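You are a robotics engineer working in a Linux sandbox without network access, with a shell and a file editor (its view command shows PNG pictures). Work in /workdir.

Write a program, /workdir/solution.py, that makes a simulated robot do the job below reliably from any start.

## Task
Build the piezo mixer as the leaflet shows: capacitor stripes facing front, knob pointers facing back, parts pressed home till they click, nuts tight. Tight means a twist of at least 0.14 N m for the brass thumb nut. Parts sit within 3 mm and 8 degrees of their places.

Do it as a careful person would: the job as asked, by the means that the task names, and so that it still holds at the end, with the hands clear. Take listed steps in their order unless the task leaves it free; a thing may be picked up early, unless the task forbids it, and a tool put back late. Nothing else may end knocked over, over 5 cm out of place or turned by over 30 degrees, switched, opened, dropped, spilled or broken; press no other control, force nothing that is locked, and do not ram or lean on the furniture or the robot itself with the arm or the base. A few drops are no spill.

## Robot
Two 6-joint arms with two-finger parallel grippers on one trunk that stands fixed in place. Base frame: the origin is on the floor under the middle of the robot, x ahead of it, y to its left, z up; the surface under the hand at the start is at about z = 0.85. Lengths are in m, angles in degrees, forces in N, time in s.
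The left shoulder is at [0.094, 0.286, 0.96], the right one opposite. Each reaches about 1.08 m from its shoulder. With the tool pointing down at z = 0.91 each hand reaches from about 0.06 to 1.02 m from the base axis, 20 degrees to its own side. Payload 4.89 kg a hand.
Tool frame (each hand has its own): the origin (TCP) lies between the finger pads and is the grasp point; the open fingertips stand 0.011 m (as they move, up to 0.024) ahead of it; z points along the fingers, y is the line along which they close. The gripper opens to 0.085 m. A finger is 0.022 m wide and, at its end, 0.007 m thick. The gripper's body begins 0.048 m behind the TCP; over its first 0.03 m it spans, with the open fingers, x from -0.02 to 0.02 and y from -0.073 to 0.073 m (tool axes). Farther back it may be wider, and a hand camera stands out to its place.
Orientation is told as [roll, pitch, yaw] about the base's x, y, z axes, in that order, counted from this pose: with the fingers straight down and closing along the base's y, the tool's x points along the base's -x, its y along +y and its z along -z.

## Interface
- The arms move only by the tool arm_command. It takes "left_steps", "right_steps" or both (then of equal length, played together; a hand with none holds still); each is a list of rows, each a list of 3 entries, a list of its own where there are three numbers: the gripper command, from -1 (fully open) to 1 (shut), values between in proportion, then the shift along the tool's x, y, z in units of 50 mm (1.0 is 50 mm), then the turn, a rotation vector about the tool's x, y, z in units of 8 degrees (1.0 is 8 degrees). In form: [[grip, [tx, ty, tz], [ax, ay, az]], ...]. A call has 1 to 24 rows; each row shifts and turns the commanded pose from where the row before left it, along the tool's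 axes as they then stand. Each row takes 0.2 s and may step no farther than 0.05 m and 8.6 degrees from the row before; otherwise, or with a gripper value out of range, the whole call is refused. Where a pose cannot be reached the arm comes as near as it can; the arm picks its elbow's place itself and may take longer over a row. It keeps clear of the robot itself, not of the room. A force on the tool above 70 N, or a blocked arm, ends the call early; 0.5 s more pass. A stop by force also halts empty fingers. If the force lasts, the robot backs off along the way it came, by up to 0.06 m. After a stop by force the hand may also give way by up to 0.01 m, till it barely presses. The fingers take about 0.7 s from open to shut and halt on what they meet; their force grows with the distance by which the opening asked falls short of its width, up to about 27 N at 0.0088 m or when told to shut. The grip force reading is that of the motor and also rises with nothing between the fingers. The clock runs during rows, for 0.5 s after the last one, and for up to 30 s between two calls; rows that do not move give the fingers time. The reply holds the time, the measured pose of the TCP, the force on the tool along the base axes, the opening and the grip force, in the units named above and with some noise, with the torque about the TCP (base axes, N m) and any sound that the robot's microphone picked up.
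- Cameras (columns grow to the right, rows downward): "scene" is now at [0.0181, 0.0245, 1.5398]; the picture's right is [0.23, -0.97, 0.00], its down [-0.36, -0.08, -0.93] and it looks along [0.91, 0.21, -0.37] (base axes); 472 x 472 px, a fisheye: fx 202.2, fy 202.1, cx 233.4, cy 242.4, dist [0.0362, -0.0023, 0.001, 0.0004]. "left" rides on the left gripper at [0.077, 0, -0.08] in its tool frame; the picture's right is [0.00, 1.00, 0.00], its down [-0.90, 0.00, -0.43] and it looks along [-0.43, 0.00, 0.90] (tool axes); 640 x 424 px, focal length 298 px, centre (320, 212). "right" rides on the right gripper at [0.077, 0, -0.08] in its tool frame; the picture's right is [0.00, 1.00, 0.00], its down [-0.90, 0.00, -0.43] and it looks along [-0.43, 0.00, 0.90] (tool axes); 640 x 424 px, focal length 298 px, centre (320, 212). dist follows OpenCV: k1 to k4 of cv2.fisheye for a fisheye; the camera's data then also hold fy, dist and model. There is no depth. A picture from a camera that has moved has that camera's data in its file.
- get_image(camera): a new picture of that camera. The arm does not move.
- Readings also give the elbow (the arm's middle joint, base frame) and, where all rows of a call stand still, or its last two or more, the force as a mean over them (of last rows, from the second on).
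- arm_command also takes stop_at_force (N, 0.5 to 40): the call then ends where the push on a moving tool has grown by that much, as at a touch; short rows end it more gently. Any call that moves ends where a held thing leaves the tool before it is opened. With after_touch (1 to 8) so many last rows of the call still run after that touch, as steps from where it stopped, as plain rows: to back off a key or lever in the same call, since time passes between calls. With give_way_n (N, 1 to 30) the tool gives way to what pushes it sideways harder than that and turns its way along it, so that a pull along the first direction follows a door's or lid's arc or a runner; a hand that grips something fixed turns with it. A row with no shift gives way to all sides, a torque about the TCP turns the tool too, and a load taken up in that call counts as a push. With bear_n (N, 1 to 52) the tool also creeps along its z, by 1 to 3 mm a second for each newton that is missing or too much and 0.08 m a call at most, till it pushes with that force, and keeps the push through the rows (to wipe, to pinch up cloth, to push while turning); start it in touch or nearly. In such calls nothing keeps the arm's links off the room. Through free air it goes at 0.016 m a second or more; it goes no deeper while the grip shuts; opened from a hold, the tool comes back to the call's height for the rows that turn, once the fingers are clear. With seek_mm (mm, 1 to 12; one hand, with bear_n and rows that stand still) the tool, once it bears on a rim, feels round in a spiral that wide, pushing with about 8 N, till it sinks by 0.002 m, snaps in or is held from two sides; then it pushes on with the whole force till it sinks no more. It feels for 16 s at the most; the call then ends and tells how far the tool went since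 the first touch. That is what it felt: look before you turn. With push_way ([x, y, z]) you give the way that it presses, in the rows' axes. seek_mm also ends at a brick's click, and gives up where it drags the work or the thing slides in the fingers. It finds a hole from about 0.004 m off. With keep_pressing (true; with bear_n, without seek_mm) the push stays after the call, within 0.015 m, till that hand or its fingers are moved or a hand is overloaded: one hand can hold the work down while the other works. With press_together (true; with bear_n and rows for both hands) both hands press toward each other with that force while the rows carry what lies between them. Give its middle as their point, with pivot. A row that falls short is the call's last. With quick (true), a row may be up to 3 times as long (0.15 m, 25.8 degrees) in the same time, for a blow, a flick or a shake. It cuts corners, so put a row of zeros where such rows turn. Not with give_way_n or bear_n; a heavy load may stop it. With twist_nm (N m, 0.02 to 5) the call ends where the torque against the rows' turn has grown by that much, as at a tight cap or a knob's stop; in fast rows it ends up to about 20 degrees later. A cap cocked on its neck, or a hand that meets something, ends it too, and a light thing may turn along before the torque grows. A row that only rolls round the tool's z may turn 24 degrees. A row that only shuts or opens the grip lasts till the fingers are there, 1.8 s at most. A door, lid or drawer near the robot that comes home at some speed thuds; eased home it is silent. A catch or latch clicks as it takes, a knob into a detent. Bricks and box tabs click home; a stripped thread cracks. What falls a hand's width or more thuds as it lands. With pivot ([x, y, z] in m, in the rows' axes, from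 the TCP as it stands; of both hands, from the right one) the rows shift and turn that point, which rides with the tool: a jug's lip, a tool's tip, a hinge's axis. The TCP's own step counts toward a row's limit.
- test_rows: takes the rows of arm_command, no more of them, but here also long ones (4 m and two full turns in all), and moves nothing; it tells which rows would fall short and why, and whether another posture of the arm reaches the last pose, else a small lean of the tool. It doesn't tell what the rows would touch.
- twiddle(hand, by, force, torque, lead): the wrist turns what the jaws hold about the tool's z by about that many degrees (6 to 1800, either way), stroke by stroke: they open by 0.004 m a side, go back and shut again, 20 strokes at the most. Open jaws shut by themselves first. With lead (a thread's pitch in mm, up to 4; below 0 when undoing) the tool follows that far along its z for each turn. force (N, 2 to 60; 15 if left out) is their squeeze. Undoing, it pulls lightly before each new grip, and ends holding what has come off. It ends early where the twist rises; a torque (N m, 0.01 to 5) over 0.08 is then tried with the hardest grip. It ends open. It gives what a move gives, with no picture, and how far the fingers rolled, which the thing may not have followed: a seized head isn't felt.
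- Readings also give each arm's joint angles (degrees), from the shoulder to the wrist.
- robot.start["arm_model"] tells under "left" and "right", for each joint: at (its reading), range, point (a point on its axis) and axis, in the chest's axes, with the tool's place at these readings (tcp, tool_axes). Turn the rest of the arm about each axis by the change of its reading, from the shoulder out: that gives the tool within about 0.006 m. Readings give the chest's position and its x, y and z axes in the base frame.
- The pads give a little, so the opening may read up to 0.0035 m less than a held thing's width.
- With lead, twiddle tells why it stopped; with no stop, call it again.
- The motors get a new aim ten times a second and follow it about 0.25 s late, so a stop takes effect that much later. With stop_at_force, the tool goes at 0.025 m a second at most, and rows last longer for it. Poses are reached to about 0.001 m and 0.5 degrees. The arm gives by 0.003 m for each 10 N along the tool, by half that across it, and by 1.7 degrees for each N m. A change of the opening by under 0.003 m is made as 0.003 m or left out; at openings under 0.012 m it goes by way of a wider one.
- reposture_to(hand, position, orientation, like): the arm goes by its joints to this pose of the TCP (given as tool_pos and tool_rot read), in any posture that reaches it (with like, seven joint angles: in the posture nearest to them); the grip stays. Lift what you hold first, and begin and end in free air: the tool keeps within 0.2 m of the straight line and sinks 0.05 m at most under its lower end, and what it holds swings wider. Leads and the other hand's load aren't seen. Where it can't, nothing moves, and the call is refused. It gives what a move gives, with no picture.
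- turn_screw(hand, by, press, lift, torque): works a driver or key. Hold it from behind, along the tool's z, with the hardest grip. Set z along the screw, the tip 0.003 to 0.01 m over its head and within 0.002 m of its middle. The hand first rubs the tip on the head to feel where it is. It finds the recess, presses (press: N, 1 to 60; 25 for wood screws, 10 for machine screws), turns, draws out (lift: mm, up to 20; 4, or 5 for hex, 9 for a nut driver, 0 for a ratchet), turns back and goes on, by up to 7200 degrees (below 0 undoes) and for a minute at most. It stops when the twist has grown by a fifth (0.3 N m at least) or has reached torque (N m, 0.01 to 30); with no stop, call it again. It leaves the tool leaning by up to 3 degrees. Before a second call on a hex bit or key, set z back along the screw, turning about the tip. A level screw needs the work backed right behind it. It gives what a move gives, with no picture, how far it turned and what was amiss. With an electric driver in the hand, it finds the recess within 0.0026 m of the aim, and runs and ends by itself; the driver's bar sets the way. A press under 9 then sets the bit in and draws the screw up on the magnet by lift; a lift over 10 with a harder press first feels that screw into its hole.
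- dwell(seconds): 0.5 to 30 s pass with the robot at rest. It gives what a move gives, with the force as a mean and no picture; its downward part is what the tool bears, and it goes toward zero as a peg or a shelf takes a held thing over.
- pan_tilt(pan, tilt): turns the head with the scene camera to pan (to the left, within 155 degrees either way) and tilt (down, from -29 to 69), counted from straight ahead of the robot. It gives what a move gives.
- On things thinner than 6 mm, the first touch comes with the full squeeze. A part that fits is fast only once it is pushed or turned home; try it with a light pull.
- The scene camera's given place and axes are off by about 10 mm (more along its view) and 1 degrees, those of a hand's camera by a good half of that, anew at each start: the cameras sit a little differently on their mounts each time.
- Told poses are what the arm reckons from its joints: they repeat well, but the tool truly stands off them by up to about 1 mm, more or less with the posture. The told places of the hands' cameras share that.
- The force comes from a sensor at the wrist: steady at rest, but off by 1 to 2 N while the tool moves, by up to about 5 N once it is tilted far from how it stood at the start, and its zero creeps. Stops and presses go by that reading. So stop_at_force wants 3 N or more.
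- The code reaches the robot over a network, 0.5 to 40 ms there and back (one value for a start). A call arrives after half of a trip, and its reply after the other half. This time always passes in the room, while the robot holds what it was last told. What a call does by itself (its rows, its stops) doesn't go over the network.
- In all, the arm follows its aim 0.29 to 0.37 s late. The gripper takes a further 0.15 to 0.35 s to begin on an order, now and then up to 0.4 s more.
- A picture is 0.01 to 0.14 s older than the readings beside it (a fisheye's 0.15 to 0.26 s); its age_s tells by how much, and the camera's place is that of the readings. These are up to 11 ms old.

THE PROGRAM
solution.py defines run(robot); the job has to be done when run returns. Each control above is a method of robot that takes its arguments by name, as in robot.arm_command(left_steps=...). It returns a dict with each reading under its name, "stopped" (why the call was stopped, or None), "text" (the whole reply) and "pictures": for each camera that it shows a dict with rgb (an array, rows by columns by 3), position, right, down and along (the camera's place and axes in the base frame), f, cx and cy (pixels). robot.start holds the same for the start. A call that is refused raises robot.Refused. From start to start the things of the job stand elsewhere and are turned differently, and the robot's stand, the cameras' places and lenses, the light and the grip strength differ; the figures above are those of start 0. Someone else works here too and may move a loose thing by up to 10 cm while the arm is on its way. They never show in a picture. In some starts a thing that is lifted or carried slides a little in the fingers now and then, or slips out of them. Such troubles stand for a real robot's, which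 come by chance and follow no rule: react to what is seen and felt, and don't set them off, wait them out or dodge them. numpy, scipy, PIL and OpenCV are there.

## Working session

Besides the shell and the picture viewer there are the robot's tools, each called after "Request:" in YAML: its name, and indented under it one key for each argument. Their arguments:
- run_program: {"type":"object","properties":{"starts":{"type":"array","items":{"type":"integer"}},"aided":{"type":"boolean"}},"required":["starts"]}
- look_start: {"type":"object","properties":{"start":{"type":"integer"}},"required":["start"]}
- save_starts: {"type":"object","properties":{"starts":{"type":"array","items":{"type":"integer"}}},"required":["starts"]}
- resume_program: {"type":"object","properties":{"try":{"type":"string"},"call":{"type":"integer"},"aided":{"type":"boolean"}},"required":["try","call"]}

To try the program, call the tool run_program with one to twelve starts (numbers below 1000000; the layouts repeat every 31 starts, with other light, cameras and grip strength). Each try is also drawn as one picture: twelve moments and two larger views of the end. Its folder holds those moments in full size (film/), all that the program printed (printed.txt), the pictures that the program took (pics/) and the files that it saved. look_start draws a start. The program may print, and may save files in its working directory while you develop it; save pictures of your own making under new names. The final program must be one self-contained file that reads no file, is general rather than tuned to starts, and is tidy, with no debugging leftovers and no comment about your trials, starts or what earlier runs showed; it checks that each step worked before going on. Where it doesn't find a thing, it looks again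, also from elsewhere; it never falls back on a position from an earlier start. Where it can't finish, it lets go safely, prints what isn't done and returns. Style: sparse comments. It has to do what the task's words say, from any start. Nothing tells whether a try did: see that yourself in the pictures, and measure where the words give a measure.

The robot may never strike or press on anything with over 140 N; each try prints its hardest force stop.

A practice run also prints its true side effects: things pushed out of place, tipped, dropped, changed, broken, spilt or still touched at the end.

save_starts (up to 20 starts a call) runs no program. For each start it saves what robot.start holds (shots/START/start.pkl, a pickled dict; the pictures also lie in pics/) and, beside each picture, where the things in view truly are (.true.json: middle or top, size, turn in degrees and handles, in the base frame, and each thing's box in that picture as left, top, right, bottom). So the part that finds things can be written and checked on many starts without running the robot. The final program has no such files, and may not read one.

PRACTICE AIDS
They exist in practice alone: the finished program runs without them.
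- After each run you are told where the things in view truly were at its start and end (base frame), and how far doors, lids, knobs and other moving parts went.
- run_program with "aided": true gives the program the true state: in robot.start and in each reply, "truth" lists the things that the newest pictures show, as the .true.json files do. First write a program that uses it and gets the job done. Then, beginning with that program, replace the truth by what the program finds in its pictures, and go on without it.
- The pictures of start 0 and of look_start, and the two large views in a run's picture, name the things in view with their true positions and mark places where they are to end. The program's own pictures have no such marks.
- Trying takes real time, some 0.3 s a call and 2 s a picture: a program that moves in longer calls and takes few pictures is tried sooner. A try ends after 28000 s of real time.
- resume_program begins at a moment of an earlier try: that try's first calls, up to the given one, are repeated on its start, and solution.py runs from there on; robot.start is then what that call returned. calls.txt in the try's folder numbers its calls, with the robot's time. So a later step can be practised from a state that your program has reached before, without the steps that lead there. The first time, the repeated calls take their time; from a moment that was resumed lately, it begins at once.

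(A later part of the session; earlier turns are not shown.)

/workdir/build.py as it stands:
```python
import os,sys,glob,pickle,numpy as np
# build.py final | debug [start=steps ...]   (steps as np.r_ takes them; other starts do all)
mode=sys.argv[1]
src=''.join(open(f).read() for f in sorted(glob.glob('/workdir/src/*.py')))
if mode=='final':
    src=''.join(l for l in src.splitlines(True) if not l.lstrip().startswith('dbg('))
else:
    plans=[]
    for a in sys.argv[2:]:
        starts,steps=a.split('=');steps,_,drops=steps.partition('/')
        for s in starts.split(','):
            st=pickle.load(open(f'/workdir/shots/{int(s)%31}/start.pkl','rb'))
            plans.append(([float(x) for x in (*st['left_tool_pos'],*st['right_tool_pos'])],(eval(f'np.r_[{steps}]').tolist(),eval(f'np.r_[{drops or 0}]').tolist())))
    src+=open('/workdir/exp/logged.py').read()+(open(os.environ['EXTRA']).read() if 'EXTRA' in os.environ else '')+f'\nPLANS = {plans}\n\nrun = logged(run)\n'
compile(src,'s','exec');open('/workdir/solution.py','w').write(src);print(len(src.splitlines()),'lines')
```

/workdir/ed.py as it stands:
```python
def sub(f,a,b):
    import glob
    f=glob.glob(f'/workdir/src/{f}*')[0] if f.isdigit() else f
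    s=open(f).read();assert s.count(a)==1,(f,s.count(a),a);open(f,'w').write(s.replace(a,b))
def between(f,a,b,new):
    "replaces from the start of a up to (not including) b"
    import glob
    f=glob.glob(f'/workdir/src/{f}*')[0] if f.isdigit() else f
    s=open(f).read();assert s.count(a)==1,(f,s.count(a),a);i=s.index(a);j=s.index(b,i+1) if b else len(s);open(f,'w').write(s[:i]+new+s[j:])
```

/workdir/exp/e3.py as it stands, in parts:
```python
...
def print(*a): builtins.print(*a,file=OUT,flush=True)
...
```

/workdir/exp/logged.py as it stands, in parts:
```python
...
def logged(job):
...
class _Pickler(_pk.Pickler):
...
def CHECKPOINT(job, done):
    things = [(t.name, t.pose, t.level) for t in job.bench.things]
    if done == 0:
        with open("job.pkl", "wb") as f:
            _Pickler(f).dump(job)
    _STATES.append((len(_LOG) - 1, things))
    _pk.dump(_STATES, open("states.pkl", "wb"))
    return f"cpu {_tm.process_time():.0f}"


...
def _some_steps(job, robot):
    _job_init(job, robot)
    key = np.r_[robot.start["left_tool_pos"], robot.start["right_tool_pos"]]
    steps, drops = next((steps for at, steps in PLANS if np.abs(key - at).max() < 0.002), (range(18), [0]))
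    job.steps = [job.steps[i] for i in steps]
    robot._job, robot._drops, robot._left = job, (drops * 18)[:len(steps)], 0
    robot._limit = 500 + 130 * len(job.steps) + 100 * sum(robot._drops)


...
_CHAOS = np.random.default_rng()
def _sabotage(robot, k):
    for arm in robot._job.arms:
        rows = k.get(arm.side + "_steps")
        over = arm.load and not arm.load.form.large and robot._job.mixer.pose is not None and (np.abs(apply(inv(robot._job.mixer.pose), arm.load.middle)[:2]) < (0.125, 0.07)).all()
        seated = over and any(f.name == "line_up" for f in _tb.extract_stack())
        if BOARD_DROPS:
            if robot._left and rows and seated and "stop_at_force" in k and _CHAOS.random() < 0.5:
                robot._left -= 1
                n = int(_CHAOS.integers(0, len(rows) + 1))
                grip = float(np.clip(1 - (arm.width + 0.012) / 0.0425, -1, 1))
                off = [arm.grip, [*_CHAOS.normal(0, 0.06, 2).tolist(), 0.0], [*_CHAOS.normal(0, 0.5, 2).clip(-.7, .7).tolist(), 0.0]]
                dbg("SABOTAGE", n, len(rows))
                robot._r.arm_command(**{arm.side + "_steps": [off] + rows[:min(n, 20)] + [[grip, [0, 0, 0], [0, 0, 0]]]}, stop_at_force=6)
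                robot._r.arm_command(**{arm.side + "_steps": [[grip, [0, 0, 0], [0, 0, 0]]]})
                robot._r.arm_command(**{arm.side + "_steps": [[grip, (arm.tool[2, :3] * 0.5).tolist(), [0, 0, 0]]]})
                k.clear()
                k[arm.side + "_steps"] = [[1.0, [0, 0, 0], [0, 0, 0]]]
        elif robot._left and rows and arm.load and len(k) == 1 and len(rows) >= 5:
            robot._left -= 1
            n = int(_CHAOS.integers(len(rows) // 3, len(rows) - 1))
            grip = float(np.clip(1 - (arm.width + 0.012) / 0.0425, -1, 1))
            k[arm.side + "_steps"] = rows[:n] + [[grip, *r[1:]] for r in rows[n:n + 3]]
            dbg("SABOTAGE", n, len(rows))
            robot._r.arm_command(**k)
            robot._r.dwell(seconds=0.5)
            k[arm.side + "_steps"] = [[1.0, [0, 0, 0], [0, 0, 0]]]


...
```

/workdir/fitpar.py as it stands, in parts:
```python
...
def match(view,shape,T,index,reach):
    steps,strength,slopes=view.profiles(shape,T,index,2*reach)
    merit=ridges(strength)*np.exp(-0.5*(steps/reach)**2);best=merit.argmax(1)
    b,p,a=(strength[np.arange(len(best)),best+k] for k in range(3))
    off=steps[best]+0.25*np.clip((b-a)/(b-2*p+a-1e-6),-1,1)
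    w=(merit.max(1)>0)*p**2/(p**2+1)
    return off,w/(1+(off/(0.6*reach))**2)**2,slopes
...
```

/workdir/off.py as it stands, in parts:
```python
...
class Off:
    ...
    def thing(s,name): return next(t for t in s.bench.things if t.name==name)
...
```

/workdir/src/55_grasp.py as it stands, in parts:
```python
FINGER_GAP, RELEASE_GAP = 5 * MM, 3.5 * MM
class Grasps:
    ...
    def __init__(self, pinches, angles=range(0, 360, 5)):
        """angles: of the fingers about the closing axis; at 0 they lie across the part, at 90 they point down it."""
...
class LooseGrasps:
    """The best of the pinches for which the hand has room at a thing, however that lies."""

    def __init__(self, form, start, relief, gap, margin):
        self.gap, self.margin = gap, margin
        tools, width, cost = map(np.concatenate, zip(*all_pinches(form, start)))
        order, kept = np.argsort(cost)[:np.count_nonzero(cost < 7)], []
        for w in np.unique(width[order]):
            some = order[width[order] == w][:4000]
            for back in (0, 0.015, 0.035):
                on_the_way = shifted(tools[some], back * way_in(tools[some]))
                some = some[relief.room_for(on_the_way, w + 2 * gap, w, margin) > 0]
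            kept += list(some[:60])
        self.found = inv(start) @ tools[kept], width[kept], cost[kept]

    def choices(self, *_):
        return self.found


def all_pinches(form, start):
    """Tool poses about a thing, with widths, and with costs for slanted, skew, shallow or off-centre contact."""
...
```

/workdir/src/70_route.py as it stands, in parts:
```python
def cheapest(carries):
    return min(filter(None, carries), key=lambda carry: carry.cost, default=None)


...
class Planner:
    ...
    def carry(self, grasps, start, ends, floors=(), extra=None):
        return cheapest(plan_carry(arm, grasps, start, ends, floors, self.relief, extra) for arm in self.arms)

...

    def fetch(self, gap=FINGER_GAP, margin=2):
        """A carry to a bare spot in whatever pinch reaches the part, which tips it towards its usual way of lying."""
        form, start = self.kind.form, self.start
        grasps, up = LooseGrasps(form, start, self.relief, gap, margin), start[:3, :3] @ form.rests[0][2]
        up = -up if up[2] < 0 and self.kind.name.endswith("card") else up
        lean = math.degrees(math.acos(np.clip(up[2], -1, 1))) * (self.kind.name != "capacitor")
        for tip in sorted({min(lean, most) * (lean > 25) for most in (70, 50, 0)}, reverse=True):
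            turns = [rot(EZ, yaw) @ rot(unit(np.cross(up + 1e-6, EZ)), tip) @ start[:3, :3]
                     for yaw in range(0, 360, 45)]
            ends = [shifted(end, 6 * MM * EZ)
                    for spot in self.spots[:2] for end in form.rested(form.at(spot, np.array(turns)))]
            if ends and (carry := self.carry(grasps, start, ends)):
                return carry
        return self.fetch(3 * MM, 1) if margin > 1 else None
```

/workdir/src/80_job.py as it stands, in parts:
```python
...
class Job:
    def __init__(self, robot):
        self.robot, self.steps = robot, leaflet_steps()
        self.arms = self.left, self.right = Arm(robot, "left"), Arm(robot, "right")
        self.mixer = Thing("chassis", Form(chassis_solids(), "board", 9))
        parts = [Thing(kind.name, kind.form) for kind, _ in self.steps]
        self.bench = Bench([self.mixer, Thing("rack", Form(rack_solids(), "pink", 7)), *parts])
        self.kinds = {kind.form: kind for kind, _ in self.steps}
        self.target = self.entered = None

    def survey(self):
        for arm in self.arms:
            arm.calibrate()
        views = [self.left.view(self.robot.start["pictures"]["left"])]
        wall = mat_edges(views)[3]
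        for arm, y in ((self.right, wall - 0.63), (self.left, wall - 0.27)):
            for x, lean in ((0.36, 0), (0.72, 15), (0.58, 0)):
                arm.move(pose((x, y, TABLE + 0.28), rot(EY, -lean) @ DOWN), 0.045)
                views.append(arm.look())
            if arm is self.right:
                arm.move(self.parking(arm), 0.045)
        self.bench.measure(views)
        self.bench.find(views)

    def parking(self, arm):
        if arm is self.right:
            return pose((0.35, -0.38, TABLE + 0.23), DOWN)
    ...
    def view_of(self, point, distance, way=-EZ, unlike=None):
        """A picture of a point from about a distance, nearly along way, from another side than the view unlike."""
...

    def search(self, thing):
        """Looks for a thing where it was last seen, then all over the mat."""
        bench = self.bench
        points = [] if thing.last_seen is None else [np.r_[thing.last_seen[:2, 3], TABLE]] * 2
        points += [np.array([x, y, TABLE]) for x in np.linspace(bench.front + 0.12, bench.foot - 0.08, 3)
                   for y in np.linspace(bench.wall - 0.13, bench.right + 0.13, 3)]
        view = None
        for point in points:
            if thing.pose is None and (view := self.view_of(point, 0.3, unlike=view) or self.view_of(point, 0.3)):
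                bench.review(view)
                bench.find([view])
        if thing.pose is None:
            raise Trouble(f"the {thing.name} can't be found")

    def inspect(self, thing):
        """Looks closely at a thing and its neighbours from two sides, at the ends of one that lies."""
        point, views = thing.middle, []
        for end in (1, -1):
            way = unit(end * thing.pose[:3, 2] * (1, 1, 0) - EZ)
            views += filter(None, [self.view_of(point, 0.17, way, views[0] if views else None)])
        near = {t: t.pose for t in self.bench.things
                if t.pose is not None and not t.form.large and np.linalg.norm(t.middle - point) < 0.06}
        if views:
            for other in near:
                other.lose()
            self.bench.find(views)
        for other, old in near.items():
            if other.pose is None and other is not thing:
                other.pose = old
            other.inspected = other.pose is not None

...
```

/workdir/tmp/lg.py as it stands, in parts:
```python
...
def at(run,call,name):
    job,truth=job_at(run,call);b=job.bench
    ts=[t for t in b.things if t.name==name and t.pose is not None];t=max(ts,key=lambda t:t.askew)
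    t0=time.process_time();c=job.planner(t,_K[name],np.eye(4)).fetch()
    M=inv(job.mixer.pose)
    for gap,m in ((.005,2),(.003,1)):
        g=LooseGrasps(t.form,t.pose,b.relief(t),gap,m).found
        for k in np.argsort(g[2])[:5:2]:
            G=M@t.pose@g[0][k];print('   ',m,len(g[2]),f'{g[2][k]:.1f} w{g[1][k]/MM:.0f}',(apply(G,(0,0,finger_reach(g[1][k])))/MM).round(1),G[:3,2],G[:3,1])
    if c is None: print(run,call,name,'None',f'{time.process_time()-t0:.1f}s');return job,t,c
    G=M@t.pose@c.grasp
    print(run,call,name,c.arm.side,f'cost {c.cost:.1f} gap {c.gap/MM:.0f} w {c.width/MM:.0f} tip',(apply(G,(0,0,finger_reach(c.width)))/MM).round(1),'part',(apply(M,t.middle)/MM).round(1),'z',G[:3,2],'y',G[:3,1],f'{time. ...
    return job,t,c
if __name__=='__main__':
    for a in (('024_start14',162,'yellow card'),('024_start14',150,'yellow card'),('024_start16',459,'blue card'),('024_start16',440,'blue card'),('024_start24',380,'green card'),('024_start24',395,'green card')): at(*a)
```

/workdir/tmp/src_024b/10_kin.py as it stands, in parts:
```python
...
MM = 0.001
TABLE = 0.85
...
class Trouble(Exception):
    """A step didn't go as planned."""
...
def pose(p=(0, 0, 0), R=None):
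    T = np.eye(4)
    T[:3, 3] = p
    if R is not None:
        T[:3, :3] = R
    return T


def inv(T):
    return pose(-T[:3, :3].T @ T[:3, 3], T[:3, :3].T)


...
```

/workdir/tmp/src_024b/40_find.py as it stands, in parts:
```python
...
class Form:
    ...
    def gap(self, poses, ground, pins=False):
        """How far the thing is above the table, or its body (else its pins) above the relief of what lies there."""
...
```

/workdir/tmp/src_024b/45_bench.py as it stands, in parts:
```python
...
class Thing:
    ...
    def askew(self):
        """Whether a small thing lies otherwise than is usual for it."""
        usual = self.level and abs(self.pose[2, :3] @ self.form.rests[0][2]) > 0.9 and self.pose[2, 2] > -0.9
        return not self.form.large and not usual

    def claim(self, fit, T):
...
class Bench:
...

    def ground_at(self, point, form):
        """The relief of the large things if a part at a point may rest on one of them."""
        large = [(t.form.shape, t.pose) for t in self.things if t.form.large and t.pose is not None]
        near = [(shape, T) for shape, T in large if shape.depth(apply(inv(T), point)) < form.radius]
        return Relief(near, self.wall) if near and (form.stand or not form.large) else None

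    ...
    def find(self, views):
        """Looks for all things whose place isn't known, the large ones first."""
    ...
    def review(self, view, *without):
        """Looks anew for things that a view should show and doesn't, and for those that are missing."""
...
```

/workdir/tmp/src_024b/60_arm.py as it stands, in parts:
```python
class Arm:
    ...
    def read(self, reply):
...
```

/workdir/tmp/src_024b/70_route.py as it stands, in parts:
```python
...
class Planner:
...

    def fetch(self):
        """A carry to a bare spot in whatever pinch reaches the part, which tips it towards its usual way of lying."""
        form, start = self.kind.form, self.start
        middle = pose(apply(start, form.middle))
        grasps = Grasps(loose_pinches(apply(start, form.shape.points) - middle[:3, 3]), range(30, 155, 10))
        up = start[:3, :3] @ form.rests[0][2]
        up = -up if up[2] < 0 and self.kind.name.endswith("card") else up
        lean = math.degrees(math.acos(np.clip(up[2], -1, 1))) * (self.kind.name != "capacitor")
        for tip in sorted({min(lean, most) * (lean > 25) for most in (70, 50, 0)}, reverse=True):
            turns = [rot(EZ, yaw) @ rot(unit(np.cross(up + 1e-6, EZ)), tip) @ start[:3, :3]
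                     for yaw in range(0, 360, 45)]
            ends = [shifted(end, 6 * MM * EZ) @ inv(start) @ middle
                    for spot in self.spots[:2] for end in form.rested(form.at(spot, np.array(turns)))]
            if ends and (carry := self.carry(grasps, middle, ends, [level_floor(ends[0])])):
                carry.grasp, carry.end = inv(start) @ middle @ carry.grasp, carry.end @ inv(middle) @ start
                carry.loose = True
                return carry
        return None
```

```bash
cd /workdir && export OMP_NUM_THREADS=1 PYTHONPATH=/workdir:$PYTHONPATH && python - <<'E'
from ed import *
sub('55','''    def __init__(self, form, start, relief, gap, margin):
        self.gap, self.margin = gap, margin
        tools, width, cost = map(np.concatenate, zip(*all_pinches(form, start)))
''','''    def __init__(self, pinches, relief, tight):
        self.gap, self.margin = (3 * MM, 1) if tight else (FINGER_GAP, 2)
        tools, width, cost = map(np.concatenate, zip(*pinches))
''')
sub('55','w + 2 * gap, w, margin) > 0]','w + 2 * self.gap, w, self.margin) > 0]')
sub('55','''        self.found = inv(start) @ tools[kept], width[kept], cost[kept]

    def choices(self, *_):
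        return self.found
''','''        self.tools, self.width, self.cost = tools[kept], width[kept], 2 * cost[kept] + 2.5 * tight

    def choices(self, start, *_):
        return inv(start) @ self.tools, self.width, self.cost
''')
sub('70','def fetch(self, gap=FINGER_GAP, margin=2):','def fetch(self):')
sub('70','''        grasps, up = LooseGrasps(form, start, self.relief, gap, margin), start[:3, :3] @ form.rests[0][2]
''','''        pinches, up = list(all_pinches(form, start)), start[:3, :3] @ form.rests[0][2]
        choices = [LooseGrasps(pinches, self.relief, tight) for tight in (False, True)]
''')
sub('70','''(carry := self.carry(grasps, start, ends)):
                return carry
        return self.fetch(3 * MM, 1) if margin > 1 else None''','''(carry := cheapest(self.carry(grasps, start, ends) for grasps in choices)):
                return carry
        return None''')
s=open('tmp/lg.py').read();i=s.index('    for gap,m in');j=s.index('    if c is None');s=s[:i]+s[j:]
s=s[:s.index("if __name__")]+'''if __name__=='__main__':
    import re
    for run in sorted(glob.glob('runs/024_*'))[int(sys.argv[1])::2]:
        n=0;last=None
        for l in open(run+'/out.txt'):
            if l.startswith('#'): n=int(re.match(r'#(\\d+)',l)[1])
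            m=re.match(r'plan (.*?) False|TROUBLE there is no way to take the (.*)',l)
            if l.startswith('found'): odd=' False ' in l or float(l.split(']')[0].split()[-1].strip('[')) >876
            if m and odd and n>20 and not(m[2] and last==m[2]):
                last=m[2];odd=False
                try: at(run[5:],n,m[1] or m[2])
                except Exception as e: print(run,n,repr(e))
'''
open('tmp/lg.py','w').write(s)
E
(python tmp/lg.py 0 & python tmp/lg.py 1; wait) | sed -E 's/ +/ /g'
```

```text
024_start10 220 red knob left cost 15.5 gap 3 w 24 tip [-49.3 -39.3 63.8] part [-58.9 -36.5 70.6] z [-0.02 -0.1 -0.99] y [-0.18 -0.98 0.1 ] 5.0s
024_start10 291 yellow knob left cost 7.5 gap 5 w 20 tip [-49.1 -41.7 69. ] part [-56.2 -41.4 71.2] z [ 0.5 -0. -0.87] y [-0.01 -1. 0. ] 4.0s
024_start14 117 yellow card left cost 11.7 gap 5 w 28 tip [-45.7 10.7 31.6] part [-54.7 -2. 30.8] z [ 0. 0. -1.] y [-0.64 0.77 -0. ] 5.8s
024_start20 140 red knob left cost 14.3 gap 5 w 16 tip [-95.9 -32.1 65.8] part [-94.9 -47.2 70.9] z [ 0.1 0.02 -0.99] y [0.98 0.19 0.1 ] 4.3s
024_start3 253 module left cost 9.6 gap 5 w 28 tip [-397.6 44.1 13.6] part [-393. 45.6 11.4] z [-0.67 -0.22 -0.71] y [-0.31 0.95 -0. ] 3.9s
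024_start3 293 module right cost 7.8 gap 5 w 30 tip [79.3 -5.3 36.1] part [ 79.1 -11.4 39.4] z [ 0.01 0.26 -0.97] y [-1. 0.03 -0. ] 5.3s
024_start8 41 capacitor left cost 2.3 gap 5 w 24 tip [-21.1 90.4 17.3] part [-21.2 90.9 22.8] z [ 0.02 -0.1 -0.99] y [-0.17 0.98 -0.1 ] 7.9s
024_start8 217 module left cost 1.4 gap 5 w 30 tip [80.7 8.9 32.1] part [80.7 8.9 36.6] z [ 0. 0. -1.] y [-0.99 0.17 -0. ] 8.4s
024_start8 341 red card left cost 5.5 gap 5 w 42 tip [-61.5 61.7 20.2] part [-61.5 61.8 26.5] z [-0. 0. -1.] y [-0.01 1. 0. ] 5.2s
024_start1 132 capacitor left cost 9.6 gap 5 w 20 tip [ 57.5 -76.4 35.6] part [ 53.4 -61.9 26.6] z [ 0. -0. -1.] y [ 0.96 0.28 -0. ] 4.2s
024_start1 399 capacitor left cost 3.6 gap 5 w 22 tip [-17.5 54.1 35.2] part [-12.5 53.8 32.2] z [ 0. -0. -1.] y [ 0.07 1. -0. ] 4.1s
024_start12 197 green knob left cost 6.2 gap 5 w 22 tip [-12.8 -49.2 68.4] part [-19.6 -51.5 70.8] z [ 0.47 0.17 -0.87] y [-0.34 0.94 0. ] 4.3s
024_start12 261 black knob left cost 7.9 gap 5 w 28 tip [69.7 -6.3 68.6] part [ 71. -14.9 75.1] z [ 0.05 -0.25 -0.97] y [-0.98 -0.18 -0. ] 10.2s
024_start16 52 battery right cost 11.4 gap 5 w 28 tip [-52.1 89.9 24.7] part [-56.1 80.2 25.1] z [ 0.29 0.15 -0.94] y [-0.89 0.41 -0.21] 6.9s
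024_start16 71 battery right cost 14.6 gap 3 w 54 tip [-86.5 97.3 4.2] part [-85.2 97.7 8.4] z [-0.1 -0.03 -0.99] y [-0.96 -0.26 0.1 ] 5.2s
024_start16 256 green card left cost 4.5 gap 5 w 36 tip [ 231. -251.9 0.5] part [ 234.9 -255.1 5.7] z [-0. 0. -1.] y [ 0.67 0.75 -0. ] 5.3s
024_start16 310 green card left cost 6.2 gap 5 w 36 tip [-20.9 2. 27.6] part [-20.9 2. 30.9] z [-0. 0. -1.] y [ 0.99 0.15 -0. ] 4.8s
024_start16 413 blue card left cost 11.1 gap 3 w 40 tip [22.1 0.5 29.2] part [17.1 1.4 30.9] z [-0.04 -0.1 -0.99] y [ 0.37 0.92 -0.1 ] 4.5s
024_start24 73 capacitor left cost 4.0 gap 5 w 28 tip [-28.7 52.1 25.7] part [-18.4 54. 28.3] z [-0. -0. -1.] y [ 0.1 1. -0. ] 6.6s
024_start24 230 yellow card right cost 6.2 gap 5 w 36 tip [-54.5 3.9 27.6] part [-54.5 3.9 30.9] z [-0. 0. -1.] y [-1. -0.08 0. ] 5.2s
024_start24 243 yellow card left cost 6.2 gap 5 w 38 tip [-56. 6.6 27.6] part [-56. 6.6 30.9] z [-0. 0. -1.] y [-1. 0.1 0. ] 5.0s
024_start24 362 green card right cost 12.0 gap 5 w 38 tip [-17.7 7.5 34.8] part [-22.7 6.4 32.8] z [ 0.01 -0.1 -0.99] y [ 0.08 -0.99 0.1 ] 3.5s
024_start24 378 green card left cost 16.5 gap 5 w 16 tip [-11.9 -10.1 44. ] part [-19.2 -25.7 36.6] z [-0.21 -0.02 -0.98] y [-0.98 -0.07 0.21] 3.8s
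024_start5 151 green card right cost 10.8 gap 3 w 42 tip [-12.1 15. 25.6] part [-18.3 1. 30.9] z [-0. -0. -1.] y [-0.81 0.59 -0. ] 4.4s
024_start5 159 green card left cost 11.5 gap 3 w 40 tip [-7.1 2.3 26.6] part [-18.4 2.4 29.8] z [ 0.27 -0.08 -0.96] y [-0.07 0.99 -0.1 ] 4.3s
024_start5 171 green card left cost 10.3 gap 5 w 38 tip [-24.6 6.6 29.2] part [-19.5 5.8 30.9] z [ 0.01 -0.1 -0.99] y [-0.07 0.99 -0.1 ] 4.4s
024_start5 181 green card left cost 10.5 gap 3 w 42 tip [-14. 6.1 25.4] part [-19.1 6.5 30.8] z [ 0.01 -0.1 -0.99] y [-0.07 0.99 -0.1 ] 3.9s
024_start5 194 green card left cost 8.4 gap 5 w 40 tip [-16.6 10.7 25.3] part [-21.6 11.1 30.9] z [ 0.01 -0.1 -0.99] y [-0.07 0.99 -0.1 ] 4.2s
024_start5 290 blue card left cost 11.2 gap 3 w 40 tip [18.7 13.1 28. ] part [13.7 12.9 29.4] z [-0. -0. -1.] y [-0.06 1. -0. ] 3.5s
```

```bash
cd /workdir && export OMP_NUM_THREADS=1 PYTHONPATH=/workdir:$PYTHONPATH && python - <<'E'
from ed import *
sub('45','''        """Whether a small thing lies otherwise than is usual for it."""
        usual = self.level and abs(self.pose[2, :3] @ self.form.rests[0][2]) > 0.9 and self.pose[2, 2] > -0.9
        return not self.form.large and not usual
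''','''        """Whether a small thing lies otherwise than is usual for it, or has come to lie on top of something."""
        usual = self.level and abs(self.pose[2, :3] @ self.form.rests[0][2]) > 0.9 and self.pose[2, 2] > -0.9
        on_top = self.last_seen is not None and self.form.gap(self.pose, None)[0] > 2 * MM
        return not self.form.large and (on_top or not usual)
''')
between('80','    def search(self','    def inspect','''    def search(self, thing):
        """Looks for a thing where it was last seen, then all over the mat, going on from where the last search ended."""
        near, view = [] if thing.last_seen is None else [np.r_[thing.last_seen[:2, 3], TABLE]] * 2, None
        for _ in range(len(near) + 9):
            if thing.pose is not None:
                break
            point = near.pop() if near else next(self.lookouts)
            if view := self.view_of(point, 0.3, unlike=view) or self.view_of(point, 0.3):
                self.bench.review(view)
                self.bench.find([view])
        if thing.pose is None:
            raise Trouble(f"the {thing.name} can't be found")

''')
sub('80','''        self.bench.find(views)

    def parking''','''        self.bench.find(views)
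        self.lookouts = itertools.cycle(self.bench.lookouts())

    def parking''')
sub('80','self.target = self.entered = None','self.target = self.entered = self.lookouts = None')
sub('45','''    def ground_at(''','''    def lookouts(self):
        """Nine points spread over the mat."""
        return [np.array([x, y, TABLE]) for x in np.linspace(self.front + 0.12, self.foot - 0.08, 3)
                for y in np.linspace(self.wall - 0.13, self.right + 0.13, 3)]

    def ground_at(''')
sub('exp/logged.py','''    if done == 0:
        with open("job.pkl", "wb") as f:
            _Pickler(f).dump(job)
''','')
sub('exp/logged.py','and _CHAOS.random() < 0.5:','and _CHAOS.random() < 0.65:')
sub('exp/logged.py','100 * sum(robot._drops)','160 * sum(robot._drops)')
E
grep -n "search\|review" src/*.py; python build.py debug 2,9=0:8/0,0,0,0,1,1,1,1 4,13,18,22=4:8/1 6=1,2,6,7/0,0,2,2 7=0,4,5/0,2,2 11=0:4/1 15=1,2,3/2,2,2 19=8,13:18/0,1,1,1,1,1 21=8,9,10,14,17/0,2,2,1,1; python fake.py 2>&1 | tail -3
```

```text
src/45_bench.py:150:    def review(self, view, *without):
src/80_job.py:94:    def search(self, thing):
src/80_job.py:95:        """Looks for a thing where it was last seen, then all over the mat, going on from where the last search ended."""
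src/80_job.py:102:                self.bench.review(view)
src/80_job.py:158:            self.bench.review(view, thing)
src/80_job.py:199:        self.search(thing)
src/80_job.py:263:            self.search(self.mixer)
src/80_job.py:357:            self.search(self.mixer)
src/80_job.py:395:        self.search(self.mixer)
src/80_job.py:398:                self.search(thing)
2423 lines
```

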